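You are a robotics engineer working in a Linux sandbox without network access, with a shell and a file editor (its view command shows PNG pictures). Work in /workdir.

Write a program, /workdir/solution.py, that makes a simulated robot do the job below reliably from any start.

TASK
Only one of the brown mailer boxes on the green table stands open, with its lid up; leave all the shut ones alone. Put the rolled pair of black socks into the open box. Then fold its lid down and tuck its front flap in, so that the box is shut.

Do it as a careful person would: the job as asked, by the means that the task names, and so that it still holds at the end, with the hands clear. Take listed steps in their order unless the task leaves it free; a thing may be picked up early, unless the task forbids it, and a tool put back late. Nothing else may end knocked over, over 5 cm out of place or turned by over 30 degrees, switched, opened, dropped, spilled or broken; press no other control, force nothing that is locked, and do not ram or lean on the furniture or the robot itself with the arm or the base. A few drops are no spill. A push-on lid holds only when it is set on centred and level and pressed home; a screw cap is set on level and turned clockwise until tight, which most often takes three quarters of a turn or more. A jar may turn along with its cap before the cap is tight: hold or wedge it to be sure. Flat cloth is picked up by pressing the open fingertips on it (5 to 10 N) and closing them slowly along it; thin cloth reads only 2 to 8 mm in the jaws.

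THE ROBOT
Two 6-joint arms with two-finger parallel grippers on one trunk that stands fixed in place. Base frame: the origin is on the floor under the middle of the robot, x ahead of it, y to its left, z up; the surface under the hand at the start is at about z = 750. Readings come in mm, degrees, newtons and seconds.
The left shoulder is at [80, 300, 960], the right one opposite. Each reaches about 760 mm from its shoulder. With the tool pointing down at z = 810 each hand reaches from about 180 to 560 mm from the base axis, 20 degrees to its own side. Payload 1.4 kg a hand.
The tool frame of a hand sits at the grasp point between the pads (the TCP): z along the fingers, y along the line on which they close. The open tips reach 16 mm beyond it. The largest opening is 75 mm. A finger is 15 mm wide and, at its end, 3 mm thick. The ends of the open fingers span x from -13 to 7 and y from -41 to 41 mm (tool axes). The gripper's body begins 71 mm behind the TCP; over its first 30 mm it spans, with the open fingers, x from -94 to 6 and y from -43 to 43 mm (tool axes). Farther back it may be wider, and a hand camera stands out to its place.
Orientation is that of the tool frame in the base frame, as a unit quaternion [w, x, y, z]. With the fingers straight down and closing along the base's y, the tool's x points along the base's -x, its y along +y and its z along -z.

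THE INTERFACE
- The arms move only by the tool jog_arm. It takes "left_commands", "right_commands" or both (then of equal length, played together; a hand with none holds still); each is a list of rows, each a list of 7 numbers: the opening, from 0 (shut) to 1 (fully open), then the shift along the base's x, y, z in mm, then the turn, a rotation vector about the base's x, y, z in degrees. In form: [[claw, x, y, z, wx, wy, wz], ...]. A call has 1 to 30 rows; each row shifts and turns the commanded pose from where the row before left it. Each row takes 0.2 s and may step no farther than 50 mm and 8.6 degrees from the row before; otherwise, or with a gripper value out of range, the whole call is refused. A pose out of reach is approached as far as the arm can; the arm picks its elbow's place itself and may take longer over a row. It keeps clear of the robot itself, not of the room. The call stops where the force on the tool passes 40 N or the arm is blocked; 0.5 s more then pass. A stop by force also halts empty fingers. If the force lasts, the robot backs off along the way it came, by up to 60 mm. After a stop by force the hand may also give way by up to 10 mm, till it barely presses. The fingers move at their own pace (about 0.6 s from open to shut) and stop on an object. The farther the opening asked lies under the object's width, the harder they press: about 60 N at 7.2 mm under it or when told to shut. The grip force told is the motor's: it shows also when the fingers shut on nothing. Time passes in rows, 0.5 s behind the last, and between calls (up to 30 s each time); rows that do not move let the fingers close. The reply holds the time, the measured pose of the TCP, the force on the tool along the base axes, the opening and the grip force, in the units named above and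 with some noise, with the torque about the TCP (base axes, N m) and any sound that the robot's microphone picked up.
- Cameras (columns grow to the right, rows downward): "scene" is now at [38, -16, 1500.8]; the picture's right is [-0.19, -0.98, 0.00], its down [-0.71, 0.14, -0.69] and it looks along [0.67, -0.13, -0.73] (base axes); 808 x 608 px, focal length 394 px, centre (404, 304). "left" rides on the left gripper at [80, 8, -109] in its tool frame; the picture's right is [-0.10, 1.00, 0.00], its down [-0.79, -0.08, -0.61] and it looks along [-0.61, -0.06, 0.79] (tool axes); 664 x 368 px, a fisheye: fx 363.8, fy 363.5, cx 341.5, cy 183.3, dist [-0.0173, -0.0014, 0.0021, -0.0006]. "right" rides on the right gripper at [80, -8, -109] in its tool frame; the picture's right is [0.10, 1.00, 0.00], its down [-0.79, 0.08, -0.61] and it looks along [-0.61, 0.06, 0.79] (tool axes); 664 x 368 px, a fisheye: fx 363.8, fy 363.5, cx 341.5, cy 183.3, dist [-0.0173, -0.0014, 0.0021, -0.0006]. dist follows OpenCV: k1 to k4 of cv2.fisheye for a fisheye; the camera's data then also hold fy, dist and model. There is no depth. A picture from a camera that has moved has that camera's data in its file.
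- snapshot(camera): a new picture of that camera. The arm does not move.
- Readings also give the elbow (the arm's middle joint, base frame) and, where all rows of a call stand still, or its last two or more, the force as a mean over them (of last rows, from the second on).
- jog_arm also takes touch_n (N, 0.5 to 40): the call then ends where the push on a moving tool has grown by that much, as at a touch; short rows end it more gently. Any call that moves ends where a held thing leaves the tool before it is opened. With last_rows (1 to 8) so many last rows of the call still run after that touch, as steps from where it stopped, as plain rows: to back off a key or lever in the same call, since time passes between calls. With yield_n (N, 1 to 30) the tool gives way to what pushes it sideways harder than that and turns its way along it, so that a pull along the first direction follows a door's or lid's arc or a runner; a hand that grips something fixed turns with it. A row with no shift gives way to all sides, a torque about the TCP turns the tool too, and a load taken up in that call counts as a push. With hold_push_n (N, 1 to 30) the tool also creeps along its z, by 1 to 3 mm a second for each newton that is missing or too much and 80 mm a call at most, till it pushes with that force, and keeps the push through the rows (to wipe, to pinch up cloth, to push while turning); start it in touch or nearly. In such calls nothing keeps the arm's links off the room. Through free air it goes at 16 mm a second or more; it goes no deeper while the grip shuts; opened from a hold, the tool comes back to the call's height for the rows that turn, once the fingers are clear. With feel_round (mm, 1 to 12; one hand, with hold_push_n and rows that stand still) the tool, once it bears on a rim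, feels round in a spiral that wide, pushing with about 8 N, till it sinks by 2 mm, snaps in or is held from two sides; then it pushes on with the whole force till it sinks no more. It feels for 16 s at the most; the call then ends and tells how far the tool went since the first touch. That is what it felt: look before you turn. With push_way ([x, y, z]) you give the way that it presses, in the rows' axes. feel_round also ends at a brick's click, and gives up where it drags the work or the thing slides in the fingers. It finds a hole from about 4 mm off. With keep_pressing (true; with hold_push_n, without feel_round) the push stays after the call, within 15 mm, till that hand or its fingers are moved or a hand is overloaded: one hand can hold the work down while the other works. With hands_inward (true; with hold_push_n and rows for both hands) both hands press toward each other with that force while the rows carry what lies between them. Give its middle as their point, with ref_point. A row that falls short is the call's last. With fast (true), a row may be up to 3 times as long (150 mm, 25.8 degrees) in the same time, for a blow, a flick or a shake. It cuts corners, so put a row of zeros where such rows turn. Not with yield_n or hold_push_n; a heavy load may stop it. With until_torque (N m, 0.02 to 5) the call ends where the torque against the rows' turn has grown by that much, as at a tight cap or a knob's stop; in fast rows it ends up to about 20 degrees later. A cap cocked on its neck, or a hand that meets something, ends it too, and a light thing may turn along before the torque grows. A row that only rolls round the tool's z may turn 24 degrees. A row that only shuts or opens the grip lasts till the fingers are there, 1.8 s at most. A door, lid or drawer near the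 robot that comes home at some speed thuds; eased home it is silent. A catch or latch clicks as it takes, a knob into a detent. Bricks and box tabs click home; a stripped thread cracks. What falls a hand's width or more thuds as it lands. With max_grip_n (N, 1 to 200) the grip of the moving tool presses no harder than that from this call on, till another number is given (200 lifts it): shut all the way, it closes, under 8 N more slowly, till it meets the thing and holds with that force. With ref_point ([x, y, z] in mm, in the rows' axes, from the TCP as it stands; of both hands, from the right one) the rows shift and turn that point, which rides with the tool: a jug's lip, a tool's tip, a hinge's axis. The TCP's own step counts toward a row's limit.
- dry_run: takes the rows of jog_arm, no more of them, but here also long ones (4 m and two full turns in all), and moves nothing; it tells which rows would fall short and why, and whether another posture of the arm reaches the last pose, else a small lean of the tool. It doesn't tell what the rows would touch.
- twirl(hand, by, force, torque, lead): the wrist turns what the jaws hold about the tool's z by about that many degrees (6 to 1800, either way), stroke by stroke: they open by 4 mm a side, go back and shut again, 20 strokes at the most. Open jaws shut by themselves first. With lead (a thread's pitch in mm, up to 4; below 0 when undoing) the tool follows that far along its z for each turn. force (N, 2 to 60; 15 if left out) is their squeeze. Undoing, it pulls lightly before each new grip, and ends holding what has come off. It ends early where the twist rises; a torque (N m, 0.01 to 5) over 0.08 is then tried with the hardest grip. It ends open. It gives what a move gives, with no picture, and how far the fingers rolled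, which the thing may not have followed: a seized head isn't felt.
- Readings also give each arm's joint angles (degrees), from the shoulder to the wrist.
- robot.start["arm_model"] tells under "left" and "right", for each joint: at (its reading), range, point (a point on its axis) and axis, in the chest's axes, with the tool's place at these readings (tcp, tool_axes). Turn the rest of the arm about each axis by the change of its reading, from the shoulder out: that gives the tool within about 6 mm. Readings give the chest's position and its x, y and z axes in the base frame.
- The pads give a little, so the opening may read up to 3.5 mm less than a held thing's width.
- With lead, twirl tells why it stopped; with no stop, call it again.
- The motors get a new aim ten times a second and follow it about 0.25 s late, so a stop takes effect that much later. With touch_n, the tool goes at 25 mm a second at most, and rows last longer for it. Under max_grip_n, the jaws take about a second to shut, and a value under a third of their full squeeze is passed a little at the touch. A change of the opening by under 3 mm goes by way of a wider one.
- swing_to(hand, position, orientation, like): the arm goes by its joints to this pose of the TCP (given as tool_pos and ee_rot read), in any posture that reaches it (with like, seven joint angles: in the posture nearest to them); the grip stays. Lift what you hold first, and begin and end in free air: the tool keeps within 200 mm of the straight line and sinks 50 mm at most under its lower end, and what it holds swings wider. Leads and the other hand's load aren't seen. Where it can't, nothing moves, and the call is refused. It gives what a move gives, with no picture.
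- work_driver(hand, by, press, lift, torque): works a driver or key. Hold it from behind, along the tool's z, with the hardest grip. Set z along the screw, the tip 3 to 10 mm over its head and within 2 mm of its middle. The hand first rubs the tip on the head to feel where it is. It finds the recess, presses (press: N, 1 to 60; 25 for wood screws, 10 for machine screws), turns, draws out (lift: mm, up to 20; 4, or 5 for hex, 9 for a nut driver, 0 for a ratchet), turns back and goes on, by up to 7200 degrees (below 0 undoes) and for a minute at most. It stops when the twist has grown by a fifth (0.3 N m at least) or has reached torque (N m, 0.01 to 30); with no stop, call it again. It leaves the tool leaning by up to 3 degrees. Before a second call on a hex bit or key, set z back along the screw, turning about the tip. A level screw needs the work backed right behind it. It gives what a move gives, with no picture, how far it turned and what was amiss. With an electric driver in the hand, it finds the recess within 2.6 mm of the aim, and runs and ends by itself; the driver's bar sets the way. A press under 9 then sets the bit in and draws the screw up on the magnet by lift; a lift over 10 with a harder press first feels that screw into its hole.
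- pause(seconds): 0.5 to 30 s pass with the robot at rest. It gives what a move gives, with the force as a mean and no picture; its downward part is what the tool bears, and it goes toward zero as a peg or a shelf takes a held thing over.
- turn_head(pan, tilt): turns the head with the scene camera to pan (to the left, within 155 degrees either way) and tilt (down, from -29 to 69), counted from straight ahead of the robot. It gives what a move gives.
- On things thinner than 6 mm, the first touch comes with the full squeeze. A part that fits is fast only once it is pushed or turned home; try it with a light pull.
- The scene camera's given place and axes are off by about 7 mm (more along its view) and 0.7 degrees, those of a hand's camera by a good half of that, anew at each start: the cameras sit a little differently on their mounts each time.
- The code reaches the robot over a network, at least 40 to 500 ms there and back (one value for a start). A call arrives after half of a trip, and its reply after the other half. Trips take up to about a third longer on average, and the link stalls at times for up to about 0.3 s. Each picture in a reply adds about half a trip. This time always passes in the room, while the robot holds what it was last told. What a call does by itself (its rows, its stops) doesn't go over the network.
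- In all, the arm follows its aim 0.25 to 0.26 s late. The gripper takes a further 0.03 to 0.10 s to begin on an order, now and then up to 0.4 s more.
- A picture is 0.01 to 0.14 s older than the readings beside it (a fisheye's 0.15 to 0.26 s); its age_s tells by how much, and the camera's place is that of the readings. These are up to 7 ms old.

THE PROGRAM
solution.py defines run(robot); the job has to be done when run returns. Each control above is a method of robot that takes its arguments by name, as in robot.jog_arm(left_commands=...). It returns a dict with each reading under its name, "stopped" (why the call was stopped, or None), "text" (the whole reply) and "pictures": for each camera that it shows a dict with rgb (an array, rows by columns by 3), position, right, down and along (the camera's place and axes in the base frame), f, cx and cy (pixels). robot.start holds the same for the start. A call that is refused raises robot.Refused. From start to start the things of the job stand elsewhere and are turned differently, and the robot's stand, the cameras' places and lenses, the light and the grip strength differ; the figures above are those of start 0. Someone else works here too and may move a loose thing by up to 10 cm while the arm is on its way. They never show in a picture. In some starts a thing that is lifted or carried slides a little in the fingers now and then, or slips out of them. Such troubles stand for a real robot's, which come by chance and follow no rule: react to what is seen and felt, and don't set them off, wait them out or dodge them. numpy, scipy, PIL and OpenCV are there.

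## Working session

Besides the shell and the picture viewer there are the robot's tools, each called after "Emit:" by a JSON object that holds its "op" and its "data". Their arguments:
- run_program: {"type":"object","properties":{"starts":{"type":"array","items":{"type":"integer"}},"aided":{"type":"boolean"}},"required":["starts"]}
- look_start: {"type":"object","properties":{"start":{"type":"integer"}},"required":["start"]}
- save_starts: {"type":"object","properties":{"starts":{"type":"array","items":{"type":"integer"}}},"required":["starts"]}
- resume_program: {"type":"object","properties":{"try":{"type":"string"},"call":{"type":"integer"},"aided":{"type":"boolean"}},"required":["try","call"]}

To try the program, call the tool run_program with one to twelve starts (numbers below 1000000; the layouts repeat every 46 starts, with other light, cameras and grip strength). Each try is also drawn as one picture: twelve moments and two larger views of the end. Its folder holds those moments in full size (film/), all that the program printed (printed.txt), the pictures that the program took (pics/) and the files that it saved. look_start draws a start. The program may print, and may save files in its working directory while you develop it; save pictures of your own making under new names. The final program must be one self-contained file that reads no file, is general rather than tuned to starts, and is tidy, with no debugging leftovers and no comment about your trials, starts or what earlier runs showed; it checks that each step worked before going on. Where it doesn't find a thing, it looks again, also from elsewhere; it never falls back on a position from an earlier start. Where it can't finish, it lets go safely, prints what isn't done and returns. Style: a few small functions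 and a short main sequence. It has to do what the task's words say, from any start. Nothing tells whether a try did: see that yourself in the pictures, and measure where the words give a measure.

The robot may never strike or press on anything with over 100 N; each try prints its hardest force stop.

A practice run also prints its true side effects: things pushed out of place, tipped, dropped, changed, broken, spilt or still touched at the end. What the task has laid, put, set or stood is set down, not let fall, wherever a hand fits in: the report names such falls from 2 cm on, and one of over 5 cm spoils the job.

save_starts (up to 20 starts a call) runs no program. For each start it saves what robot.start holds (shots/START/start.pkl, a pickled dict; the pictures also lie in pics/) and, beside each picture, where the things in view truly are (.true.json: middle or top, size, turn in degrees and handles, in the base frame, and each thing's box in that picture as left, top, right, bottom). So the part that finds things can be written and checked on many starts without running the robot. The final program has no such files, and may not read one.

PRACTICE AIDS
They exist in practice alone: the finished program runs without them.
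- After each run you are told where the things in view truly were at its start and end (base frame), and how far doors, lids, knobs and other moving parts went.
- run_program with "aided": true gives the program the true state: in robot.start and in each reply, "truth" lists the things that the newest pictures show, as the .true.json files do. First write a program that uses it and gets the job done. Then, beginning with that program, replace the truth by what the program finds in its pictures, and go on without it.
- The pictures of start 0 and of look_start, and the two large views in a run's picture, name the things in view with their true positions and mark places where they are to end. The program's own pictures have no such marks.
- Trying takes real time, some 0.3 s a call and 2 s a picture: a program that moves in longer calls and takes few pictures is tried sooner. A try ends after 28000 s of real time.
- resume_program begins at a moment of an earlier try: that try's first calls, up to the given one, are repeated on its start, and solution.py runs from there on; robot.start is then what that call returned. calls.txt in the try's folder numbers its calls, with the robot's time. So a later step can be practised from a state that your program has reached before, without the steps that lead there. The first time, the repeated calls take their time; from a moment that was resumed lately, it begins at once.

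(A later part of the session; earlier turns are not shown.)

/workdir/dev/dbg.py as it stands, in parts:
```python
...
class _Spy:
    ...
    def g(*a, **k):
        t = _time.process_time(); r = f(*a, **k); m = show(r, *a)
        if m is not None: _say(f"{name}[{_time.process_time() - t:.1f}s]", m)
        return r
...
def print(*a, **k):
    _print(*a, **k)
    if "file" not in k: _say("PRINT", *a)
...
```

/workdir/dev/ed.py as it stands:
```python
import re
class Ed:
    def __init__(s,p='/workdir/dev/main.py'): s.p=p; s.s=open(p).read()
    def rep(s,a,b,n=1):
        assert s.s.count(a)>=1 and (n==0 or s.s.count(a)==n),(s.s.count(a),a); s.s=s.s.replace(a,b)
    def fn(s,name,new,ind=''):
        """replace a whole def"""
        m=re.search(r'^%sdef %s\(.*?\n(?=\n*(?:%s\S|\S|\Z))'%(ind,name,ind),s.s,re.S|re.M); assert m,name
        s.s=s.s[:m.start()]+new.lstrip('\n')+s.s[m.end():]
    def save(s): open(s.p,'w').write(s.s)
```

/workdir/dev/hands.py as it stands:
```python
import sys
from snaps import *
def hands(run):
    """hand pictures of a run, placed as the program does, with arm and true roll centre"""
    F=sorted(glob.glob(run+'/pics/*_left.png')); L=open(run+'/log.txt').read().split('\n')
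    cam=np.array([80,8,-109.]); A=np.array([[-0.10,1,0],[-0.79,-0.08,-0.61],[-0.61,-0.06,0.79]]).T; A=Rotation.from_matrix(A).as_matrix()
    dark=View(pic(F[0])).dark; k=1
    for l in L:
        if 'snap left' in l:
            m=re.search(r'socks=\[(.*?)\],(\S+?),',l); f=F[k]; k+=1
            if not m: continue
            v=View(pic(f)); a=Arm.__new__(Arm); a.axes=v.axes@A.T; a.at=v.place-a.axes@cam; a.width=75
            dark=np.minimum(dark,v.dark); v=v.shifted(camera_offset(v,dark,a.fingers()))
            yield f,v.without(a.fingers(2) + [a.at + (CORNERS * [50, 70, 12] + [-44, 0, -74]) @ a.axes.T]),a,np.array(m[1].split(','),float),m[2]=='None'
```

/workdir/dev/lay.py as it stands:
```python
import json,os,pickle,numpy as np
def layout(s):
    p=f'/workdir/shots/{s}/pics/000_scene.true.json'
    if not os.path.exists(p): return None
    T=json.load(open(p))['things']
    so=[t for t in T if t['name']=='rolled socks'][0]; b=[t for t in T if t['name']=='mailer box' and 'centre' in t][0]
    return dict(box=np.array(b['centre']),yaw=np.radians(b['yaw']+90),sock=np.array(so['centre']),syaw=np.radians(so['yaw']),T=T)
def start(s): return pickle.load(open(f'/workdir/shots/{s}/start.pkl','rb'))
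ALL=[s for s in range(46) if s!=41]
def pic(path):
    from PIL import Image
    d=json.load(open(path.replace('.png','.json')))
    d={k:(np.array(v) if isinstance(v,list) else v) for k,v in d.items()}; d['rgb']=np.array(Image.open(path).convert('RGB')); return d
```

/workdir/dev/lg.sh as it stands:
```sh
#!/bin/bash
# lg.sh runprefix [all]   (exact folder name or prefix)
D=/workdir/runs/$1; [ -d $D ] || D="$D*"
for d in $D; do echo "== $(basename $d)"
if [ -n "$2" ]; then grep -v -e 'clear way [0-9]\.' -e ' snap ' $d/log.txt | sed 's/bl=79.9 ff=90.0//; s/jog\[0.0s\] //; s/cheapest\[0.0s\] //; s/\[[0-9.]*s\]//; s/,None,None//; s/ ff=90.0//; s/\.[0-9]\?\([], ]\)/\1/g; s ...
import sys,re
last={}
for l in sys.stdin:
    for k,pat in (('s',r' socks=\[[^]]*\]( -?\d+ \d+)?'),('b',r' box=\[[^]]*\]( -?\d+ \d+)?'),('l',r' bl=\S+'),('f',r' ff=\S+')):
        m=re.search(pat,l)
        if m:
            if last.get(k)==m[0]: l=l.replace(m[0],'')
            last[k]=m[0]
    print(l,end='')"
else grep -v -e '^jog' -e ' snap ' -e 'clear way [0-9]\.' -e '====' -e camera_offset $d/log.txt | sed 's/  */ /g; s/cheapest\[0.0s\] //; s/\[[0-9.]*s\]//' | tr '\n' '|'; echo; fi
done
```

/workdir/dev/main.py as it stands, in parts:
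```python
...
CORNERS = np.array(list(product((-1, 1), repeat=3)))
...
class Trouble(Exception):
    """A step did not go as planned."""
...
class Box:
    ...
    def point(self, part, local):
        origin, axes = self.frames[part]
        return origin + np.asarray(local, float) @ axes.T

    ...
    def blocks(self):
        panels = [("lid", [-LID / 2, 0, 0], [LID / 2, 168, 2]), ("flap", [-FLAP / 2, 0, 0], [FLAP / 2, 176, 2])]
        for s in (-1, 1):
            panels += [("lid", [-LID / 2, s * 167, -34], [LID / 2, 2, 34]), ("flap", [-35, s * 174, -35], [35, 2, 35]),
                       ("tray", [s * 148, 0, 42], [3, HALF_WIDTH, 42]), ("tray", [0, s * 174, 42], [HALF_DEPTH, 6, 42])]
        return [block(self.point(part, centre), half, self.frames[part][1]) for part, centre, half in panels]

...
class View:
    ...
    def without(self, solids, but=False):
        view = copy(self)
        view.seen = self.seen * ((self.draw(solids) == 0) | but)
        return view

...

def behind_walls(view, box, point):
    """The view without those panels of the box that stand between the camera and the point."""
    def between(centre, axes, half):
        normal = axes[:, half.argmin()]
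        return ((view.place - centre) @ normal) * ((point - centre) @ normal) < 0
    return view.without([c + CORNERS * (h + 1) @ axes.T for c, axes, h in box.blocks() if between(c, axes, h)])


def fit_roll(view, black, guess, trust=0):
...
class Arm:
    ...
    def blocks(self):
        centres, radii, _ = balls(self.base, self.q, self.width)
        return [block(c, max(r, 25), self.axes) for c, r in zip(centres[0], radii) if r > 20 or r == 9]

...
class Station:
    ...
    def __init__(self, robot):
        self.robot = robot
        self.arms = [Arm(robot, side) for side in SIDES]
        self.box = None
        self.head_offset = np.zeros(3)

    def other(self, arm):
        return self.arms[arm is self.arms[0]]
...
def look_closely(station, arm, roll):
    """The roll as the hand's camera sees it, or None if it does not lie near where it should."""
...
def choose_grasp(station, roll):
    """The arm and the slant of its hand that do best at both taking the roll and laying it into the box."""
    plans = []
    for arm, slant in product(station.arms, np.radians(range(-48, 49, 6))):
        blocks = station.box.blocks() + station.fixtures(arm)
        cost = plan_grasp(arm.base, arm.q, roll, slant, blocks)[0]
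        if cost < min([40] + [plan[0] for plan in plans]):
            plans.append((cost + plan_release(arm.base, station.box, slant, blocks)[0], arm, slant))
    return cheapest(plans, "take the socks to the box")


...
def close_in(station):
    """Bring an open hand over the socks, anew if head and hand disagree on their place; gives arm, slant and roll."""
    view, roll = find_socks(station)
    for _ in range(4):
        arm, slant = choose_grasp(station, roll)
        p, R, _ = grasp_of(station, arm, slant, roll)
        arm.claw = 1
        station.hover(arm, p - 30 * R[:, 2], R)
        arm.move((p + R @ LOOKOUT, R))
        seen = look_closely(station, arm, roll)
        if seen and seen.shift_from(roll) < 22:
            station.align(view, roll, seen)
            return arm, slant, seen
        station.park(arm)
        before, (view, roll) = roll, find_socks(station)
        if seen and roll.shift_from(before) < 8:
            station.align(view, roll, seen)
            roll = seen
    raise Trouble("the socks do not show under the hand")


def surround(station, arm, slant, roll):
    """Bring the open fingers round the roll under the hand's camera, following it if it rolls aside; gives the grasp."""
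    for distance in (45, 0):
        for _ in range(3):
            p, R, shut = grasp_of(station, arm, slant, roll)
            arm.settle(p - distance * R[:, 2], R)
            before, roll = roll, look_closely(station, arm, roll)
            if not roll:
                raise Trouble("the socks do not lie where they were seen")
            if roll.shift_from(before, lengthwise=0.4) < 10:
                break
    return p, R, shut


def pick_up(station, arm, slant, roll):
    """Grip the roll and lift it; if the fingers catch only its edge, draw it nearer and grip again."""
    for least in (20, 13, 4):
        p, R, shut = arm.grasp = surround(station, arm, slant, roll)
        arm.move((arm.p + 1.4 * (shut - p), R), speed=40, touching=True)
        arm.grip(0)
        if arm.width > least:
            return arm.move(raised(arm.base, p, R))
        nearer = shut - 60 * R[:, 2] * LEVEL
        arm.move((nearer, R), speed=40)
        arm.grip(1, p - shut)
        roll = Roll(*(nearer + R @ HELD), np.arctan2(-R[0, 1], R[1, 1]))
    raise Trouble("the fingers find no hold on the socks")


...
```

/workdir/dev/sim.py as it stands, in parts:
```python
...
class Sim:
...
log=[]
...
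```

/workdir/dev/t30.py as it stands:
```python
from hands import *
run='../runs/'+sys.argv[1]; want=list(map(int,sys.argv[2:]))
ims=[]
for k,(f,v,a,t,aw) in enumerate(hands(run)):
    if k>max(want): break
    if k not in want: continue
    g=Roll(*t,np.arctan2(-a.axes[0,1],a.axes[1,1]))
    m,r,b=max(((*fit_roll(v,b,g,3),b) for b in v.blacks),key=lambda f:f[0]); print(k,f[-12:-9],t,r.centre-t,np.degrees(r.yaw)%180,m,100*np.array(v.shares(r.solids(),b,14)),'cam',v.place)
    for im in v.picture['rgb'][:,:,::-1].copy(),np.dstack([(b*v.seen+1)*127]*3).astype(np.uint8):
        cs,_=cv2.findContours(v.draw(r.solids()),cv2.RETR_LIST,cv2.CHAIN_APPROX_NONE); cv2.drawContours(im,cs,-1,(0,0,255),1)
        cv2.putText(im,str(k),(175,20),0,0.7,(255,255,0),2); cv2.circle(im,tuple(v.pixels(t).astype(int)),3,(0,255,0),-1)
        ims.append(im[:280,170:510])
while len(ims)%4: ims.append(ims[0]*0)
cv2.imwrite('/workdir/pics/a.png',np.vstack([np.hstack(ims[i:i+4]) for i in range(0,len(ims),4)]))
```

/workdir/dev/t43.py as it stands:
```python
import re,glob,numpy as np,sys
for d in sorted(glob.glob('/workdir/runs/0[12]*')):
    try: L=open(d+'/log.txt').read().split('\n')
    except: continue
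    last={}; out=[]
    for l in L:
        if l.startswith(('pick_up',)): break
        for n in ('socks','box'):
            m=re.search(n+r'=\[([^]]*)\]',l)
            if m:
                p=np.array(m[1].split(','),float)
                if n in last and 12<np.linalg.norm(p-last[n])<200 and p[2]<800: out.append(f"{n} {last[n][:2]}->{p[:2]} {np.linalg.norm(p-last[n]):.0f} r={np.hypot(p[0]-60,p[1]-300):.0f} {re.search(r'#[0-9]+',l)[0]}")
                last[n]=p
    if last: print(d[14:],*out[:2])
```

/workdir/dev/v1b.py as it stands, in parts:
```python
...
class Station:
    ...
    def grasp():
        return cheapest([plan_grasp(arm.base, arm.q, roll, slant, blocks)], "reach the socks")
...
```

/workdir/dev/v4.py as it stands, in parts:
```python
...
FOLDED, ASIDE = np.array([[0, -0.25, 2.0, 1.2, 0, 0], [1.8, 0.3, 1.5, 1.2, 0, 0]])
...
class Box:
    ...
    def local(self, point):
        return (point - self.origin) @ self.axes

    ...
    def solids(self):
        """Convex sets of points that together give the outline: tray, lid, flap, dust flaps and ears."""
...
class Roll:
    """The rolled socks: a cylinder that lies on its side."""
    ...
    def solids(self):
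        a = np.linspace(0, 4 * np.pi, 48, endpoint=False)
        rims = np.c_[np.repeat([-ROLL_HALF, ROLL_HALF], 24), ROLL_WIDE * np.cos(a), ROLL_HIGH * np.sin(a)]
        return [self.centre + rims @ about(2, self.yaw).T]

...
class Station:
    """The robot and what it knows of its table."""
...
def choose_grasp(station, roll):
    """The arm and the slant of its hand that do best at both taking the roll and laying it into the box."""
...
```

```bash
cd /workdir/dev; ./lg.sh 026_start43 all | sed -n '/find_box =/,$p' | cut -c1-130 | head -24; python3 t30.py 026_start43 0 1 2 3 2>&1 | tail -4
```

```text
find_box ========
find_roll [665 153 772] 40 local [-59 268 22]
take the socks to the box 4.5
choose_grasp left -24
reach the socks 4.5
#12 l t=29 n=22 at=[644 150 950] err=[-5 1 3] 0 q=[-14 50 46 48 -12 -63] F=[-10 2 -3] w=75
#13 l t=31 n=6 at=[605 126 856] err=[0 0 1] 0 q=[-18 50 64 38 -13 -67] F=[-2 0 0] w=75
camera_offset [3 0 -1]
fit_roll 0.74 [665 154 767] 38
fit_roll 0.74 [665 154 767] 38
fit_roll 0.63 [664 154 766] 37
align [0 1 -5]
close_in ========
reach the socks 4.6
#16 l t=35 n=6 at=[638 147 818] err=[-2 -1 5] 0 q=[-14 59 55 36 -11 -62] F=[0 0 0] w=75
#17 l t=36 n=1 at=[641 149 814] err=[-1 -1 4] 0 q=[-14 60 54 36 -11 -62] F=[-4 2 1] w=75 o=[232 -418 984]
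camera_offset [3 0 0]
fit_roll 0.48 [666 160 766] 37
fit_roll 0.46 [664 158 767] 37
fit_roll 0.46 [666 159 766] 37
PRINT stow_socks: the socks do not lie where they were seen
#20 l t=40 n=3 at=[622 149 844] err=[1 2 -4] 0 q=[-14 53 60 37 -11 -62] F=[11 -3 0] w=75
#21 l t=42 n=4 at=[620 148 911] err=[0 1 -8] 1 q=[-15 43 66 34 -12 -62] F=[0 0 -1] w=75
#22 l t=47 n=21 at=[236 419 979] err=[3 1 0] 0 q=[34 -14 114 68 0 -1] F=[2 1 2] w=75
0 018 [658. 158. 780.] [ 16.9   5.1 -13.1] 37.77623755447076 0.8306848 [ 84.9   1.8 100. ] cam [497.8  61.3 915.6]
1 023 [658. 158. 780.] [ 15.1   7.8 -16.9] 36.72791575331924 0.82343274 [ 84.2   2.6 100. ] cam [532.7  87.1 873. ]
2 037 [658. 158. 780.] [  8.4  -2.5 -13.2] 36.23099830606251 0.8261534 [ 83.    0.4 100. ] cam [489.   82.3 913.6]
3 042 [658. 158. 780.] [ 13.9   6.7 -16.1] 37.08539410336761 0.76856655 [ 77.5   0.9 100. ] cam [529.6  85.5 873.8]
```

View /workdir/pics/a.png

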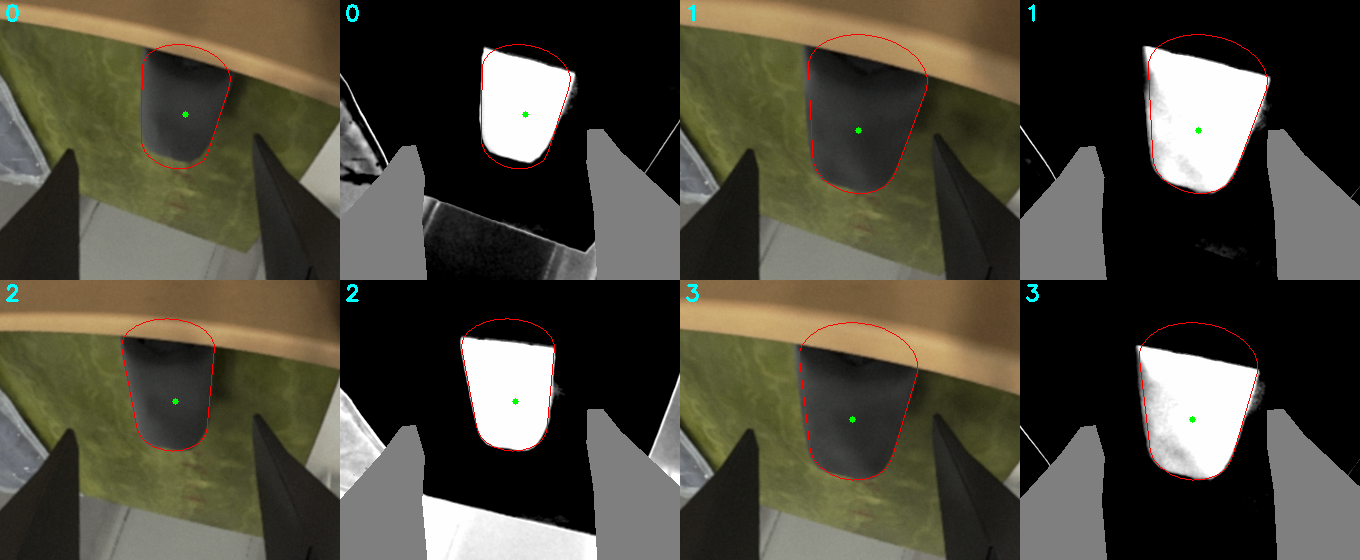

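```bash
cd /workdir/dev; cat > e18.py <<'E'
from ed import *
e=Ed()
e.fn('behind_walls','''def behind_walls(view, box, point):
    """The view without the card of those panels of the box that stand between the camera and the point."""
    def between(centre, axes, half):
        normal = axes[:, half.argmin()]
        return ((view.place - centre) @ normal) * ((point - centre) @ normal) < 0
    panels = [c + CORNERS * (h + 6) @ axes.T for c, axes, h in box.blocks() if between(c, axes, h)]
    return view.without(panels, but=view.card < 0)
''')
e.rep('''        self.head_offset = np.zeros(3)
''','''        self.head_offset = np.zeros(3)
        self.grasps_tried = []
''')
e.rep('''    """The arm and the slant of its hand that do best at both taking the roll and laying it into the box."""''',
'''    """The arm and the slant of its hand that do best at taking the roll and laying it in; new ones are preferred."""''')
e.rep('''        if cost < min([40]''','''        cost += 2 * sum(a is arm and abs(s - slant) < 0.15 for a, s in station.grasps_tried)
        if cost < min([40]''')
e.rep('''            before, roll = roll, look_closely(station, arm, roll)
            if not roll:
                raise Trouble("the socks do not lie where they were seen")
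''','''            seen = look_closely(station, arm, roll)
            if not seen and len(station.grasps_tried) < 4:
                raise Trouble("the socks do not lie where they were seen")
            before, roll = roll, seen or roll
''')
e.rep('''    """Bring the open fingers round the roll under the hand's camera, following it if it rolls aside; gives the grasp."""''',
'''    """Bring the open fingers round the roll under the hand's camera, following it if it rolls aside; gives the grasp.

    If that camera loses sight of it try after try, the fingers are left to feel whether it is there."""''')
e.rep('''    pick_up(station, arm, slant, roll)
''','''    station.grasps_tried.append((arm, slant))
    pick_up(station, arm, slant, roll)
''')
e.save()
E
python3 e18.py; (OMP_NUM_THREADS=1 python3 t24.py s 2>&1 | tail -8 | cut -c1-400) & (OMP_NUM_THREADS=1 python3 t24.py 025 026 2>&1 | tail -12 | cut -c1-400); wait; cat main.py dbg.py > ../solution.py;  python3 sm.py 026 2>&1 | sed 's/ r\.[89][0-9]*:[-0-9,]*//g; s/ B[-0-9,]*//g' | cut -c1-200
```

```text
177 good: lowest match [(0.5, 0.93, 51, [652, 268]), (0.72, 0.99, 3, [703, 243]), (0.75, 0.92, 26, [746, 247]), (0.76, 1.0, 21, [648, 208])] lowest ground [(0.97, 0.72, 12, [271, 627]), (0.97, 0.72, 12, [271, 627]), (0.98, 0.72, 12, [271, 626]), (0.87, 0.72, 31, [667, 328])]
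bad [(0.75, 0.51, 27, [410, -351]), (0.77, 0.5, 24, [419, -329]), (0.76, 0.49, 23, [326, 462]), (0.75, 0.48, 34, [404, -326])]
279 good: lowest match [(0.74, 0.99, '025_29/082', [518, -34]), (0.75, 0.96, '026_35/054', [521, -75]), (0.75, 0.96, '026_35/056', [521, -76]), (0.75, 0.96, '026_35/060', [521, -76])] lowest ground [(0.88, 0.85, '025_25/011', [641, 281]), (0.88, 0.85, '025_25/013', [642, 281]), (0.8, 0.85, '025_32/024', [743, 124]), (0.85, 0.85, '025_32/024', [744, 124])]
bad [(0.67, 0.53, '025_25/069', [406, -332]), (0.62, 0.43, '025_28/072', [425, -414]), (0.63, 0.43, '026_44/010', [384, -384]), (0.63, 0.43, '026_44/055', [384, -384])]
026_start0 R688,152 l-42 r.70:690,152,-3 w30 R550,-126 #46:thud(e2) #57:thud(e6) OK
026_start35 R375,122 r-6 w32 R533,-66 #49:thud(e7) #60:thud(e7) OK
026_start36 R612,181 l-42 r.67:631,241,-11 R642,262 A-12,-17 w28 R567,-191 #57:thud(e8) #68:thud(e9) OK
026_start38 R625,226 l-24 r.63:656,239,0 R625,226 A27,10 A-3,4 w32 R502,-51 #55:thud(e6) #70:thud(e18) OK
026_start40 R668,180 l-42 r.77:691,136,6 r.70:690,137,5 R707,129 r.58:692,135,6 A-14,6 w31 R587,-127 #60:thud(e3) #70:thud(e4) OK
026_start43 R666,154 l-24 r.74:666,155,-6 r.63:664,154,-6 r.48:667,160,-6 r.46:666,160,-7 <<stow_socks: the socks do not lie where they were seen>> R665,154 l-24 r.56:665,159,-5 r.54:664,159,-5 <<stow
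026_start44 R682,117 l-42 r.68:686,125,-13 #24: stopped in row 4: the held thing left the tool w41 w29 R595,-164 #47:thud(e5) #59:thud(e12) OK
```

Emit:
{"op": "run_program", "data": {"starts": [43,89,70,88,119,99,104,105], "aided": true}}

```text
start 43: the program ran to its end; ended at 199 s after 85 calls; force stops 0; side effects: none; picture: runs/027_start43/film.png
truly, at the start (base frame, mm): rolled socks middle [658.0, 158.0, 780.0], turned 41.0 degrees; mailer box top [514.0, -76.0, 753.0], turned -135.0 degrees; mailer box lid middle [602.0, -164.0, 979.0], turned to 79.9 degrees (shut 0.0, open 112.0); front flap middle [576.0, -138.0, 1166.0], turned to 90.0 degrees (shut 0.0, open 90.0); dust flap middle [461.0, -259.0, 971.0], turned to 0.0 degrees (shut 0.0, open 60.0); bagged grey top middle [345.0, -544.0, 783.0], turned -136.0 degrees; bagged light blue top middle [323.0, -566.0, 798.0], turned -133.0 degrees; bagged black top middle [370.0, -559.0, 764.0], turned -137.0 degrees; mailer box middle [515.0, -76.0, 792.0], turned -135.0 degrees; bagged rainbow top middle [335.0, -634.0, 815.0], turned -138.0 degrees; dust flap middle [698.0, -23.0, 971.0], turned to 0.0 degrees (shut 0.0, open 60.0)
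truly, at the end (base frame, mm): rolled socks middle [482.0, -33.0, 778.0]; mailer box lid middle [516.0, -76.0, 832.0], turned to -0.0 degrees (shut 0.0, open 112.0); front flap middle [411.0, 29.0, 793.0], turned to 0.1 degrees (shut 0.0, open 90.0); bagged light blue top middle [323.0, -566.0, 798.0], turned -133.0 degrees; bagged grey top middle [345.0, -544.0, 783.0], turned -136.0 degrees; bagged rainbow top middle [335.0, -634.0, 815.0], turned -138.0 degrees; bagged black top middle [370.0, -559.0, 764.0], turned -137.0 degrees; dust flap middle [399.0, -196.0, 798.0], turned to 0.9 degrees (shut 0.0, open 60.0)
truly, parts that move: mailer box lid turns from 0 (shut) to 112 (open) degrees: 79.9 at the start, -0 to 79.9 on the way, -0 at the end; front flap turns from 0 (shut) to 90 (open) degrees: 90 at the start, -0 to 90 on the way, 0.1 at the end; dust flap turns from 0 (shut) to 60 (open) degrees: 0 at the start, 0 to 0.1 on the way, 0.1 at the end; dust flap turns from 0 (shut) to 60 (open) degrees: 0 at the start, 0 to 0.3 on the way, 0.3 at the end; dust flap turns from 0 (shut) to 60 (open) degrees: 0 at the start, 0 to 0.9 on the way, 0.9 at the end; dust flap turns from 0 (shut) to 60 (open) degrees: 0.2 at the start, 0.2 to 0.3 on the way, 0.3 at the end; dust flap turns from 0 (shut) to 60 (open) degrees: 0.4 at the start, 0.4 to 0.9 on the way, 0.9 at the end; dust flap turns from 0 (shut) to 60 (open) degrees: 0.4 at the start, 0.4 to 0.9 on the way, 0.9 at the end
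stow_socks: the socks do not lie where they were seen
The socks are in the box and the box is shut.

start 89: the program ran to its end; ended at 171 s after 76 calls; force stops 0; side effects: none; picture: runs/027_start89/film.png
truly, at the start (base frame, mm): rolled socks middle [658.0, 158.0, 780.0], turned 41.0 degrees; mailer box top [514.0, -76.0, 753.0], turned -135.0 degrees; mailer box lid middle [602.0, -164.0, 979.0], turned to 79.9 degrees (shut 0.0, open 112.0); front flap middle [576.0, -138.0, 1166.0], turned to 90.0 degrees (shut 0.0, open 90.0); dust flap middle [461.0, -259.0, 971.0], turned to 0.0 degrees (shut 0.0, open 60.0); bagged grey top middle [345.0, -544.0, 783.0], turned -136.0 degrees; bagged light blue top middle [323.0, -566.0, 798.0], turned -133.0 degrees; bagged black top middle [370.0, -559.0, 764.0], turned -137.0 degrees; mailer box middle [515.0, -76.0, 792.0], turned -135.0 degrees; bagged rainbow top middle [335.0, -634.0, 815.0], turned -138.0 degrees; dust flap middle [698.0, -23.0, 971.0], turned to 0.0 degrees (shut 0.0, open 60.0)
truly, at the end (base frame, mm): rolled socks middle [453.0, -66.0, 778.0]; mailer box lid middle [515.0, -76.0, 832.0], turned to -0.0 degrees (shut 0.0, open 112.0); front flap middle [410.0, 29.0, 793.0], turned to 0.1 degrees (shut 0.0, open 90.0); bagged light blue top middle [323.0, -566.0, 798.0], turned -133.0 degrees; bagged grey top middle [345.0, -544.0, 783.0], turned -136.0 degrees; bagged rainbow top middle [335.0, -634.0, 815.0], turned -138.0 degrees; bagged black top middle [370.0, -559.0, 764.0], turned -137.0 degrees; dust flap middle [398.0, -196.0, 798.0], turned to 0.9 degrees (shut 0.0, open 60.0)
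truly, parts that move: mailer box lid turns from 0 (shut) to 112 (open) degrees: 79.9 at the start, -0 to 79.9 on the way, -0 at the end; front flap turns from 0 (shut) to 90 (open) degrees: 90 at the start, -0 to 90 on the way, 0.1 at the end; dust flap turns from 0 (shut) to 60 (open) degrees: 0 at the start, 0 to 0.1 on the way, 0.1 at the end; dust flap turns from 0 (shut) to 60 (open) degrees: 0 at the start, 0 to 0.3 on the way, 0.3 at the end; dust flap turns from 0 (shut) to 60 (open) degrees: 0 at the start, 0 to 0.9 on the way, 0.9 at the end; dust flap turns from 0 (shut) to 60 (open) degrees: 0.2 at the start, 0.2 to 0.3 on the way, 0.3 at the end; dust flap turns from 0 (shut) to 60 (open) degrees: 0.3 at the start, 0.3 to 0.3 on the way, 0.3 at the end; dust flap turns from 0 (shut) to 60 (open) degrees: 0.3 at the start, 0.3 to 0.9 on the way, 0.9 at the end
The socks are in the box and the box is shut.

start 70: the program ran to its end; ended at 165 s after 74 calls; force stops 1, the hardest at 40 N; side effects: none; picture: runs/027_start70/film.png
truly, at the start (base frame, mm): rolled socks middle [766.0, 220.0, 780.0], turned -91.0 degrees; mailer box top [508.0, 1.0, 753.0], turned -135.0 degrees; mailer box lid middle [596.0, -87.0, 979.0], turned to 79.9 degrees (shut 0.0, open 112.0); front flap middle [570.0, -60.0, 1166.0], turned to 90.0 degrees (shut 0.0, open 90.0); dust flap middle [455.0, -182.0, 971.0], turned to 0.0 degrees (shut 0.0, open 60.0); bagged grey top middle [345.0, -473.0, 783.0], turned -136.0 degrees; bagged light blue top middle [323.0, -495.0, 798.0], turned -133.0 degrees; bagged black top middle [370.0, -488.0, 764.0], turned -137.0 degrees; bagged rainbow top middle [335.0, -563.0, 815.0], turned -138.0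 degrees; mailer box middle [508.0, 1.0, 792.0], turned -135.0 degrees; bagged orange sweatshirt middle [534.0, -647.0, 775.0], turned -138.0 degrees; dust flap middle [691.0, 54.0, 971.0], turned to 0.0 degrees (shut 0.0, open 60.0); bagged yellow top middle [510.0, -688.0, 797.0], turned -147.0 degrees
truly, at the end (base frame, mm): rolled socks middle [481.0, 27.0, 780.0]; mailer box lid middle [509.0, 1.0, 832.0], turned to -0.0 degrees (shut 0.0, open 112.0); front flap middle [404.0, 106.0, 793.0], turned to 0.1 degrees (shut 0.0, open 90.0); bagged light blue top middle [323.0, -495.0, 798.0], turned -133.0 degrees; bagged grey top middle [345.0, -473.0, 783.0], turned -136.0 degrees; bagged rainbow top middle [335.0, -563.0, 815.0], turned -138.0 degrees; bagged black top middle [370.0, -488.0, 764.0], turned -137.0 degrees; dust flap middle [392.0, -119.0, 798.0], turned to 1.0 degrees (shut 0.0, open 60.0); bagged yellow top middle [510.0, -688.0, 797.0], turned -147.0 degrees; bagged orange sweatshirt middle [534.0, -647.0, 775.0], turned -138.0 degrees
truly, parts that move: mailer box lid turns from 0 (shut) to 112 (open) degrees: 79.9 at the start, -0 to 79.9 on the way, -0 at the end; front flap turns from 0 (shut) to 90 (open) degrees: 90 at the start, -0 to 90 on the way, 0.1 at the end; dust flap turns from 0 (shut) to 60 (open) degrees: 0 at the start, 0 to 0.1 on the way, 0.1 at the end; dust flap turns from 0 (shut) to 60 (open) degrees: 0 at the start, 0 to 0.2 on the way, 0.2 at the end; dust flap turns from 0 (shut) to 60 (open) degrees: 0 at the start, 0 to 1 on the way, 1 at the end; dust flap turns from 0 (shut) to 60 (open) degrees: 0.2 at the start, 0.2 to 0.2 on the way, 0.2 at the end; dust flap turns from 0 (shut) to 60 (open) degrees: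 0.2 at the start, 0.2 to 0.2 on the way, 0.2 at the end; dust flap turns from 0 (shut) to 60 (open) degrees: 0.3 at the start, 0.3 to 0.4 on the way, 0.4 at the end
The socks are in the box and the box is shut.

start 88: the program ran to its end; ended at 153 s after 65 calls; force stops 0; side effects: none; picture: runs/027_start88/film.png
truly, at the start (base frame, mm): rolled socks middle [773.0, 192.0, 780.0], turned 101.0 degrees; mailer box top [553.0, -115.0, 753.0], turned -135.0 degrees; mailer box lid middle [641.0, -203.0, 979.0], turned to 79.9 degrees (shut 0.0, open 112.0); front flap middle [615.0, -176.0, 1166.0], turned to 90.0 degrees (shut 0.0, open 90.0); dust flap middle [500.0, -298.0, 971.0], turned to 0.0 degrees (shut 0.0, open 60.0); bagged grey top middle [310.0, -509.0, 783.0], turned -136.0 degrees; bagged light blue top middle [288.0, -530.0, 798.0], turned -133.0 degrees; bagged black top middle [334.0, -524.0, 764.0], turned -137.0 degrees; bagged rainbow top middle [300.0, -599.0, 815.0], turned -138.0 degrees; mailer box middle [554.0, -115.0, 792.0], turned -135.0 degrees; bagged orange sweatshirt middle [499.0, -683.0, 775.0], turned -138.0 degrees
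truly, at the end (base frame, mm): rolled socks middle [505.0, -14.0, 779.0]; mailer box lid middle [554.0, -116.0, 832.0], turned to -0.0 degrees (shut 0.0, open 112.0); front flap middle [449.0, -10.0, 793.0], turned to 0.1 degrees (shut 0.0, open 90.0); bagged light blue top middle [288.0, -530.0, 798.0], turned -133.0 degrees; bagged grey top middle [310.0, -509.0, 783.0], turned -136.0 degrees; bagged rainbow top middle [300.0, -599.0, 815.0], turned -138.0 degrees; bagged black top middle [334.0, -524.0, 764.0], turned -137.0 degrees; dust flap middle [437.0, -236.0, 798.0], turned to 0.9 degrees (shut 0.0, open 60.0); bagged yellow top middle [475.0, -724.0, 797.0], turned -147.0 degrees; bagged orange sweatshirt middle [499.0, -683.0, 775.0], turned -138.0 degrees
truly, parts that move: mailer box lid turns from 0 (shut) to 112 (open) degrees: 79.9 at the start, -0 to 79.9 on the way, -0 at the end; front flap turns from 0 (shut) to 90 (open) degrees: 90 at the start, 0.1 to 90 on the way, 0.1 at the end; dust flap turns from 0 (shut) to 60 (open) degrees: 0 at the start, 0 to 0.9 on the way, 0.9 at the end; dust flap turns from 0 (shut) to 60 (open) degrees: 0 at the start, 0 to 0.3 on the way, 0.3 at the end; dust flap turns from 0 (shut) to 60 (open) degrees: 0 at the start, 0 to 0 on the way, 0 at the end; dust flap turns from 0 (shut) to 60 (open) degrees: 0 at the start, 0 to 0 on the way, 0 at the end; front flap turns from 0 (shut) to 90 (open) degrees: 90 at the start, 90 to 90 on the way, 90 at the end; dust flap turns from 0 (shut) to 60 (open) degrees: 0.1 at the start, 0.1 to 0.3 on the way, 0.3 at the end
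The socks are in the box and the box is shut.

start 119: the program ran to its end; ended at 170 s after 73 calls; force stops 0; side effects: none; picture: runs/027_start119/film.png
truly, at the start (base frame, mm): rolled socks middle [786.0, 267.0, 780.0], turned -108.0 degrees; mailer box top [537.0, -41.0, 753.0], turned -132.0 degrees; mailer box lid middle [631.0, -124.0, 979.0], turned to 79.9 degrees (shut 0.0, open 112.0); front flap middle [603.0, -99.0, 1166.0], turned to 90.0 degrees (shut 0.0, open 90.0); dust flap middle [496.0, -227.0, 971.0], turned to 0.0 degrees (shut 0.0, open 60.0); bagged grey top middle [380.0, -509.0, 783.0], turned -136.0 degrees; bagged light blue top middle [359.0, -530.0, 798.0], turned -133.0 degrees; bagged black top middle [405.0, -524.0, 764.0], turned -137.0 degrees; bagged rainbow top middle [370.0, -599.0, 815.0], turned -138.0 degrees; mailer box middle [538.0, -42.0, 792.0], turned -132.0 degrees; bagged orange sweatshirt middle [570.0, -683.0, 775.0], turned -138.0 degrees; dust flap middle [717.0, 23.0, 971.0], turned to 0.0 degrees (shut 0.0, open 60.0)
truly, at the end (base frame, mm): rolled socks middle [487.0, 39.0, 780.0]; mailer box lid middle [539.0, -42.0, 832.0], turned to -0.0 degrees (shut 0.0, open 112.0); front flap middle [428.0, 57.0, 793.0], turned to 0.1 degrees (shut 0.0, open 90.0); bagged light blue top middle [359.0, -530.0, 798.0], turned -133.0 degrees; bagged grey top middle [380.0, -509.0, 783.0], turned -136.0 degrees; bagged rainbow top middle [370.0, -599.0, 815.0], turned -138.0 degrees; bagged black top middle [405.0, -524.0, 764.0], turned -137.0 degrees; dust flap middle [429.0, -169.0, 798.0], turned to 1.0 degrees (shut 0.0, open 60.0)
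truly, parts that move: mailer box lid turns from 0 (shut) to 112 (open) degrees: 79.9 at the start, -0 to 79.9 on the way, -0 at the end; front flap turns from 0 (shut) to 90 (open) degrees: 90 at the start, -0 to 90 on the way, 0.1 at the end; dust flap turns from 0 (shut) to 60 (open) degrees: 0 at the start, 0 to 0 on the way, 0 at the end; dust flap turns from 0 (shut) to 60 (open) degrees: 0 at the start, 0 to 0.3 on the way, 0.3 at the end; dust flap turns from 0 (shut) to 60 (open) degrees: 0 at the start, 0 to 1 on the way, 1 at the end; dust flap turns from 0 (shut) to 60 (open) degrees: 0.1 at the start, 0.1 to 0.3 on the way, 0.3 at the end; dust flap turns from 0 (shut) to 60 (open) degrees: 0.4 at the start, 0.4 to 0.5 on the way, 0.5 at the end; dust flap turns from 0 (shut) to 60 (open) degrees: 0.4 at the start, 0.4 to 0.5 on the way, 0.5 at the end
The socks are in the box and the box is shut.

start 99: the program ran to its end; ended at 184 s after 86 calls; force stops 0; side effects: none; picture: runs/027_start99/film.png
truly, at the start (base frame, mm): rolled socks middle [755.0, 205.0, 780.0], turned -48.0 degrees; mailer box top [548.0, -180.0, 753.0], turned -135.0 degrees; mailer box lid middle [636.0, -269.0, 979.0], turned to 79.9 degrees (shut 0.0, open 112.0); front flap middle [610.0, -242.0, 1166.0], turned to 90.0 degrees (shut 0.0, open 90.0); dust flap middle [495.0, -364.0, 971.0], turned to 0.0 degrees (shut 0.0, open 60.0); bagged grey top middle [274.0, -544.0, 783.0], turned -136.0 degrees; bagged light blue top middle [252.0, -566.0, 798.0], turned -133.0 degrees; bagged black top middle [299.0, -559.0, 764.0], turned -137.0 degrees; mailer box middle [549.0, -181.0, 792.0], turned -135.0 degrees; bagged rainbow top middle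 [264.0, -634.0, 815.0], turned -138.0 degrees
truly, at the end (base frame, mm): rolled socks middle [561.0, -149.0, 780.0]; mailer box lid middle [551.0, -182.0, 832.0], turned to -0.0 degrees (shut 0.0, open 112.0); front flap middle [447.0, -77.0, 793.0], turned to 0.1 degrees (shut 0.0, open 90.0); bagged light blue top middle [252.0, -566.0, 798.0], turned -133.0 degrees; bagged grey top middle [274.0, -544.0, 783.0], turned -136.0 degrees; bagged rainbow top middle [264.0, -634.0, 815.0], turned -138.0 degrees; bagged black top middle [299.0, -559.0, 764.0], turned -137.0 degrees; dust flap middle [434.0, -302.0, 798.0], turned to 0.8 degrees (shut 0.0, open 60.0); bagged orange sweatshirt middle [464.0, -718.0, 775.0], turned -138.0 degrees; bagged yellow top middle [440.0, -759.0, 797.0], turned -147.0 degrees
truly, parts that move: mailer box lid turns from 0 (shut) to 112 (open) degrees: 79.9 at the start, -0 to 79.9 on the way, -0 at the end; front flap turns from 0 (shut) to 90 (open) degrees: 90 at the start, 0.1 to 90 on the way, 0.1 at the end; dust flap turns from 0 (shut) to 60 (open) degrees: 0 at the start, 0 to 0.8 on the way, 0.8 at the end; dust flap turns from 0 (shut) to 60 (open) degrees: 0 at the start, 0 to 0.1 on the way, 0.1 at the end; dust flap turns from 0 (shut) to 60 (open) degrees: 0 at the start, 0 to 0.2 on the way, 0.2 at the end; front flap turns from 0 (shut) to 90 (open) degrees: 90 at the start, 90 to 90 on the way, 90 at the end; front flap turns from 0 (shut) to 90 (open) degrees: 0 at the start, 0 to 0 on the way, 0 at the end; dust flap turns from 0 (shut) to 60 (open) degrees: 0.1 at the start, 0.1 to 0.2 on the way, 0.2 at the end
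The socks are in the box and the box is shut.

start 104: the program ran to its end; ended at 271 s after 109 calls; force stops 0; side effects: none; picture: runs/027_start104/film.png
truly, at the start (base frame, mm): rolled socks middle [266.0, 616.0, 780.0], turned 162.0 degrees; mailer box top [383.0, 260.0, 753.0], turned -90.0 degrees; mailer box lid middle [508.0, 260.0, 979.0], turned to 79.9 degrees (shut 0.0, open 112.0); front flap middle [471.0, 260.0, 1166.0], turned to 90.0 degrees (shut 0.0, open 90.0); bagged light blue top middle [579.0, -222.0, 798.0], turned -88.0 degrees; bagged grey top middle [579.0, -191.0, 783.0], turned -91.0 degrees; bagged rainbow top middle [635.0, -262.0, 815.0], turned -93.0 degrees; bagged black top middle [607.0, -184.0, 764.0], turned -92.0 degrees; dust flap middle [475.0, 427.0, 971.0], turned to 0.0 degrees (shut 0.0, open 60.0); dust flap middle [475.0, 93.0, 971.0], turned to 0.0 degrees (shut 0.0, open 60.0); mailer box middle [384.0, 260.0, 792.0], turned -90.0 degrees; bagged navy top middle [617.0, 677.0, 782.0], turned -88.0 degrees; dress on a hanger middle [466.0, -728.0, 803.0], turned 89.0 degrees
truly, at the end (base frame, mm): rolled socks middle [373.0, 286.0, 780.0]; mailer box lid middle [408.0, 263.0, 832.0], turned to -0.0 degrees (shut 0.0, open 112.0); front flap middle [260.0, 266.0, 793.0], turned to 0.1 degrees (shut 0.0, open 90.0); dust flap middle [414.0, 430.0, 798.0], turned to 1.0 degrees (shut 0.0, open 60.0); mailer box middle [408.0, 263.0, 792.0], turned -91.0 degrees; dust flap middle [407.0, 95.0, 798.0], turned to 1.0 degrees (shut 0.0, open 60.0); dress on a hanger middle [466.0, -728.0, 803.0], turned 89.0 degrees; bagged light blue top middle [579.0, -222.0, 798.0], turned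 -88.0 degrees
truly, parts that move: mailer box lid turns from 0 (shut) to 112 (open) degrees: 79.9 at the start, -0 to 79.9 on the way, -0 at the end; front flap turns from 0 (shut) to 90 (open) degrees: 90 at the start, -0 to 90 on the way, 0.1 at the end; dust flap turns from 0 (shut) to 60 (open) degrees: 0 at the start, 0 to 0.2 on the way, 0.2 at the end; dust flap turns from 0 (shut) to 60 (open) degrees: 0 at the start, 0 to 0.2 on the way, 0.2 at the end; dust flap turns from 0 (shut) to 60 (open) degrees: 0 at the start, 0 to 0.4 on the way, 0.4 at the end; dust flap turns from 0 (shut) to 60 (open) degrees: 0.2 at the start, 0.2 to 0.2 on the way, 0.2 at the end; dust flap turns from 0 (shut) to 60 (open) degrees: 0.2 at the start, 0.2 to 0.3 on the way, 0.3 at the end; dust flap turns from 0 (shut) to 60 (open) degrees: 0.3 at the start, 0.3 to 0.3 on the way, 0.3 at the end
The socks are in the box and the box is shut.

start 105: the program ran to its end; ended at 158 s after 69 calls; force stops 0; side effects: none; picture: runs/027_start105/film.png
truly, at the start (base frame, mm): rolled socks middle [315.0, 214.0, 780.0], turned -71.0 degrees; mailer box top [607.0, -16.0, 753.0], turned -45.0 degrees; mailer box lid middle [695.0, 73.0, 979.0], turned to 79.9 degrees (shut 0.0, open 112.0); front flap middle [669.0, 46.0, 1166.0], turned to 90.0 degrees (shut 0.0, open 90.0); bagged navy top middle [488.0, 455.0, 782.0], turned -43.0 degrees; dust flap middle [554.0, 168.0, 971.0], turned to 0.0 degrees (shut 0.0, open 60.0); bagged checked shirt middle [517.0, 504.0, 763.0], turned -44.0 degrees; mailer box middle [607.0, -15.0, 792.0], turned -45.0 degrees; front flap middle [663.0, 649.0, 877.0], turned to 0.0 degrees (shut 0.0, open 90.0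); front flap middle [661.0, 643.0, 961.0], turned to 0.0 degrees (shut 0.0, open 90.0); front flap middle [664.0, 647.0, 793.0], turned to 0.0 degrees (shut 0.0, open 90.0)
truly, at the end (base frame, mm): rolled socks middle [527.0, -8.0, 777.0]; mailer box lid middle [610.0, -14.0, 832.0], turned to -0.0 degrees (shut 0.0, open 112.0); front flap middle [506.0, -120.0, 793.0], turned to 0.1 degrees (shut 0.0, open 90.0); bagged navy top middle [488.0, 455.0, 782.0], turned -43.0 degrees; bagged checked shirt middle [517.0, 504.0, 763.0], turned -44.0 degrees; dust flap middle [493.0, 105.0, 798.0], turned to 1.0 degrees (shut 0.0, open 60.0)
truly, parts that move: mailer box lid turns from 0 (shut) to 112 (open) degrees: 79.9 at the start, -0 to 79.9 on the way, -0 at the end; front flap turns from 0 (shut) to 90 (open) degrees: 90 at the start, 90 to 90 on the way, 90 at the end; dust flap turns from 0 (shut) to 60 (open) degrees: 0 at the start, 0 to 1 on the way, 1 at the end; front flap turns from 0 (shut) to 90 (open) degrees: 0 at the start, 0 to 0 on the way, 0 at the end; front flap turns from 0 (shut) to 90 (open) degrees: 0 at the start, 0 to 0 on the way, 0 at the end; front flap turns from 0 (shut) to 90 (open) degrees: 0 at the start, 0 to 0 on the way, 0 at the end; front flap turns from 0 (shut) to 90 (open) degrees: 0 at the start, 0 to 0 on the way, 0 at the end; front flap turns from 0 (shut) to 90 (open) degrees: 90 at the start, -0 to 90 on the way, 0.1 at the end
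The socks are in the box and the box is shut.
```

```bash
cd /workdir/dev; python3 sm.py 027 2>&1 | sed 's/ r\.[6789][0-9]*:[-0-9,]*//g; s/ B[-0-9,]*//g' | cut -c1-300
```

```text
027_start104 Rnone R270,611 l6 R352,588 R352,588 A-6,21 l0 w34 R352,301 #88:thud(e4) c_flap_13.2 #103:thud(e22) OK
027_start105 R301,213 l-6 w31 w1 R522,-12 #49:thud(e4) #63:thud(e12) OK
027_start119 R794,254 l-24 r.40:830,256,15 w20 w17 R491,36 #52:thud(e2) OK
027_start43 R666,153 l-24 r.39:656,159,-4 r.41:662,164,-7 <<stow_socks: the socks do not lie where they were seen>> R664,164 A-3,-3 w31 w27 R481,-35 #67:thud(e5) #79:thud(e12) OK
027_start70 R774,220 l-12 w24 R479,26 #54:thud(e3) #67:thud(e16) OK
027_start88 R788,202 l-24 w21 w17 R498,-19 #48:thud(e1) #59:thud(e5) OK
027_start89 R670,147 l-30 R710,212 A-14,0 w29 w25 R440,-78 #57:thud(e5) #70:thud(e22) OK
027_start99 R768,203 l-48 w18 w15 w31 R565,-158 #68:thud(e2) #80:thud(e12) OK
```

```bash
cd /workdir/dev; ./lg.sh 027_start70 all | grep -B3 -A3 '!! \[\]' | cut -c1-170; ./lg.sh 027_start70 all | grep '!!' | cut -c1-200; grep -n -i stop ../runs/027_start70/calls.txt; ./lg.sh 027_start43 all | sed -n '/close_in =/,/PRINT/p' | head -14| cut -c1-130;  ./lg.sh 027_start119 all | grep -B12 'pick_up =' | cut -c1-130
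```

```text
fit_roll 0.87 [797 215 779] 91
fit_roll 0.86 [798 214 775] 86
reach the socks 6.9
 #25 !! [] stopped in row 3 (left hand): the force on the tool passed its limit at 40 N (the readings are from after the stop); the commanded pose is now the measured one
#25 l t=46 n=3 at=[774 218 792] err=[0 0 0] 0 q=[-8 78 41 6 7 86] F=[4 0 -1] w=75
#26 l t=47 n=2 at=[787 217 801] err=[-2 -1 3] 0 q=[-8 80 41 -1 8 88] F=[-8 1 2] w=75 socks=[799 219 777]
camera_offset [2 2 0]
 #25 !! [] stopped in row 3 (left hand): the force on the tool passed its limit at 40 N (the readings are from after the stop); the commanded pose is now the measured one
 #54 !! ['heard: thud'] None
 #67 !! ['heard: thud'] None
close_in ========
reach the socks 4.3
#16 l t=35 n=6 at=[637 143 817] err=[0 -2 4] 0 q=[-15 62 50 41 -12 -60] F=[-6 1 0] w=75
#17 l t=36 n=1 at=[638 148 815] err=[0 -1 4] 0 q=[-14 62 50 40 -12 -60] F=[-10 3 1] w=75 o=[233 -418 984]
camera_offset [3 0 0]
fit_roll 0.99 [662 158 768] 37
fit_roll 0.99 [662 158 768] 37
fit_roll 0.98 [664 159 766] 36
reach the socks 5.2
#20 l t=40 n=5 at=[661 155 776] err=[0 -2 5] 0 q=[-13 73 36 43 -11 -59] F=[-4 0 0] w=75 socks=[667 164 775]
camera_offset [3 -1 0]
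fit_roll 0.37 [658 158 768] 40
fit_roll 0.39 [656 158 768] 39
fit_roll 0.41 [661 164 766] 38
fit_roll 0.88 [821 261 785] 70
reach the socks 11.1
#24 l t=44 n=3 at=[803 262 802] err=[-1 -1 1] 0 q=[-1 83 40 -11 -5 -81] F=[-11 0 3] w=75 socks=[814 258 775]
#25 l t=45 n=1 at=[809 262 814] err=[0 -1 5] 0 q=[-1 85 35 -8 -5 -81] F=[-15 0 3] w=75 o=[232 -420 986] socks=[827 254 777]
camera_offset [5 0 6]
fit_roll 0.40 [829 255 787] 60
fit_roll 0.91 [826 255 789] 61
fit_roll 0.89 [826 255 785] 68
#28 l t=49 n=4 at=[811 264 800] err=[3 0 21] 1 q=[0 88 32 -10 -5 -81] F=[-8 0 4] w=74 socks=[818 258 775]
#29 l t=54 n=8 at=[809 263 787] err=[1 0 7] 1 q=[-1 89 32 -10 -5 -81] F=[1 0 0] w=20 socks=[821 257 774]
#30 l t=56 n=4 at=[809 263 786] err=[1 0 7] 1 q=[-1 89 32 -10 -5 -81] F=[2 0 0] w=20
#31 l t=58 n=9 at=[805 263 924] err=[-2 0 -24] 2 q=[-1 69 46 -8 -5 -81] F=[0 0 -3] w=20 socks=[823 256 907]
pick_up ========
```

```bash
cd /workdir/dev; python3 t43.py 2>&1 | grep -E '^02[3-7]' | grep socks | cut -c1-75; cat > t47.py <<'E'
from sim import *
import sim
from multiprocessing import Pool
def one(n):
    sim.R=R=Sim(n,0); st=Station(R); st.box=R.box; g=np.random.default_rng(n); out=[]
    for a in st.arms: a.q=FOLDED+[0.6*a.sign,0,0,0,0,0]
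    while len(out)<10:
        a=g.uniform(0,6.283); d=g.uniform(55,100); r=R.roll
        r=Roll(r.x+d*np.cos(a),r.y+d*np.sin(a),r.z,r.yaw+g.uniform(-.2,.2))
        l=R.box.local(r.solids()[0]); gap=(abs(l[:,:2])-[151,180]).max(1).min()
        if gap<8: continue
        log.clear()
        try: choose_grasp(st,r); c=float(log[0].split()[1]) if log else 0
        except Trouble: c=99
        v=r.centre[:2]-[60,300]; out.append((n,c,np.hypot(*v),np.degrees(np.arcsin(abs(np.sin(r.yaw-np.arctan2(v[1],v[0]))))),gap))
    return out
with Pool(2) as p: O=np.array(sum(p.map(one,ALL),[]))
np.save('moved.npy',O); print(len(O),(O[:,1]>40).sum(),(O[:,1]>14).sum())
print(' '.join('%d:c%d/r%d/a%d/g%d'%tuple(o) for o in O if o[1]>14))
E
OMP_NUM_THREADS=1 timeout 570 python3 t47.py 2>&1 | tail -4
```

```text
023_start18 socks [773. 302.]->[787. 328.] 30 r=728 #16 socks [788. 330.]->
024_start18 socks [773. 302.]->[786. 326.] 27 r=726 #16 socks [790. 326.]->
024_start22 socks [713. 151.]->[742. 139.] 32 r=701 #21
024_start26 socks [771. 261.]->[790. 259.] 20 r=731 #28
024_start34 socks [730. 247.]->[771. 258.] 43 r=712 #19 socks [773. 255.]->
024_start37 socks [720. 291.]->[705. 275.] 22 r=645 #13 socks [705. 275.]->
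024_start39 socks [740. 359.]->[762. 370.] 25 r=705 #28
024_start64 socks [773. 302.]->[787. 327.] 29 r=728 #16 socks [788. 330.]->
025_start25 socks [643. 291.]->[590. 216.] 92 r=537 #13
025_start28 socks [619. 199.]->[655. 157.] 55 r=612 #13 socks [655. 157.]->
025_start29 socks [396. 211.]->[327. 189.] 72 r=289 #16
025_start32 socks [689. 185.]->[725. 122.] 73 r=688 #13
025_start33 socks [645. 222.]->[657. 217.] 14 r=603 #20
026_start0 socks [680. 156.]->[685. 143.] 15 r=644 #19
026_start35 socks [366. 130.]->[378. 129.] 12 r=361 #25
026_start36 socks [598. 173.]->[621. 241.] 72 r=564 #13
026_start40 socks [651. 196.]->[689. 145.] 64 r=648 #13
027_start104 socks [266. 616.]->[301. 605.] 37 r=389 #16 socks [301. 605.]-
027_start119 socks [786. 267.]->[816. 258.] 31 r=757 #20 socks [814. 258.]-
027_start43 socks [664. 169.]->[675. 162.] 13 r=630 #43
027_start70 socks [766. 220.]->[799. 219.] 33 r=743 #21
027_start88 socks [773. 192.]->[782. 182.] 14 r=732 #20
027_start89 socks [658. 158.]->[688. 206.] 57 r=635 #13 socks [688. 206.]->
027_start99 socks [755. 205.]->[794. 229.] 46 r=737 #20 socks [792. 226.]->
450 2 32
1:c21/r706/a9/g36 1:c20/r738/a5/g103 7:c20/r792/a34/g276 7:c14/r775/a43/g275 7:c16/r779/a37/g231 8:c14/r760/a52/g224 9:c26/r724/a29/g39 9:c26/r747/a41/g24 9:c31/r753/a26/g47 9:c18/r695/a20/g10 10:c14/r734/a4/g161 10:c17/r761/a15/g179 10:c14/r729/a5/g153 15:c16/r764/a80/g160 15:c20/r782/a80/g140 15:c14/r758/a88/g93 15:c15/r764/a75/g102 18:c33/r800/a30/g276 18:c14/r764/a26/g248 18:c99/r793/a14/g195 18:c99/r800/a25/g251 18:c14/r767/a28/g200 24:c16/r789/a81/g188 26:c20/r789/a34/g233 26:c18/r791/a52/g220 26:c14/r772/a45/g225 27:c16/r790/a69/g213 27:c17/r796/a68/g195 27:c17/r794/a75/g154 27:c20/r807/a67/g173 44:c14/r741/a31/g87 44:c14/r691/a32/g35
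```

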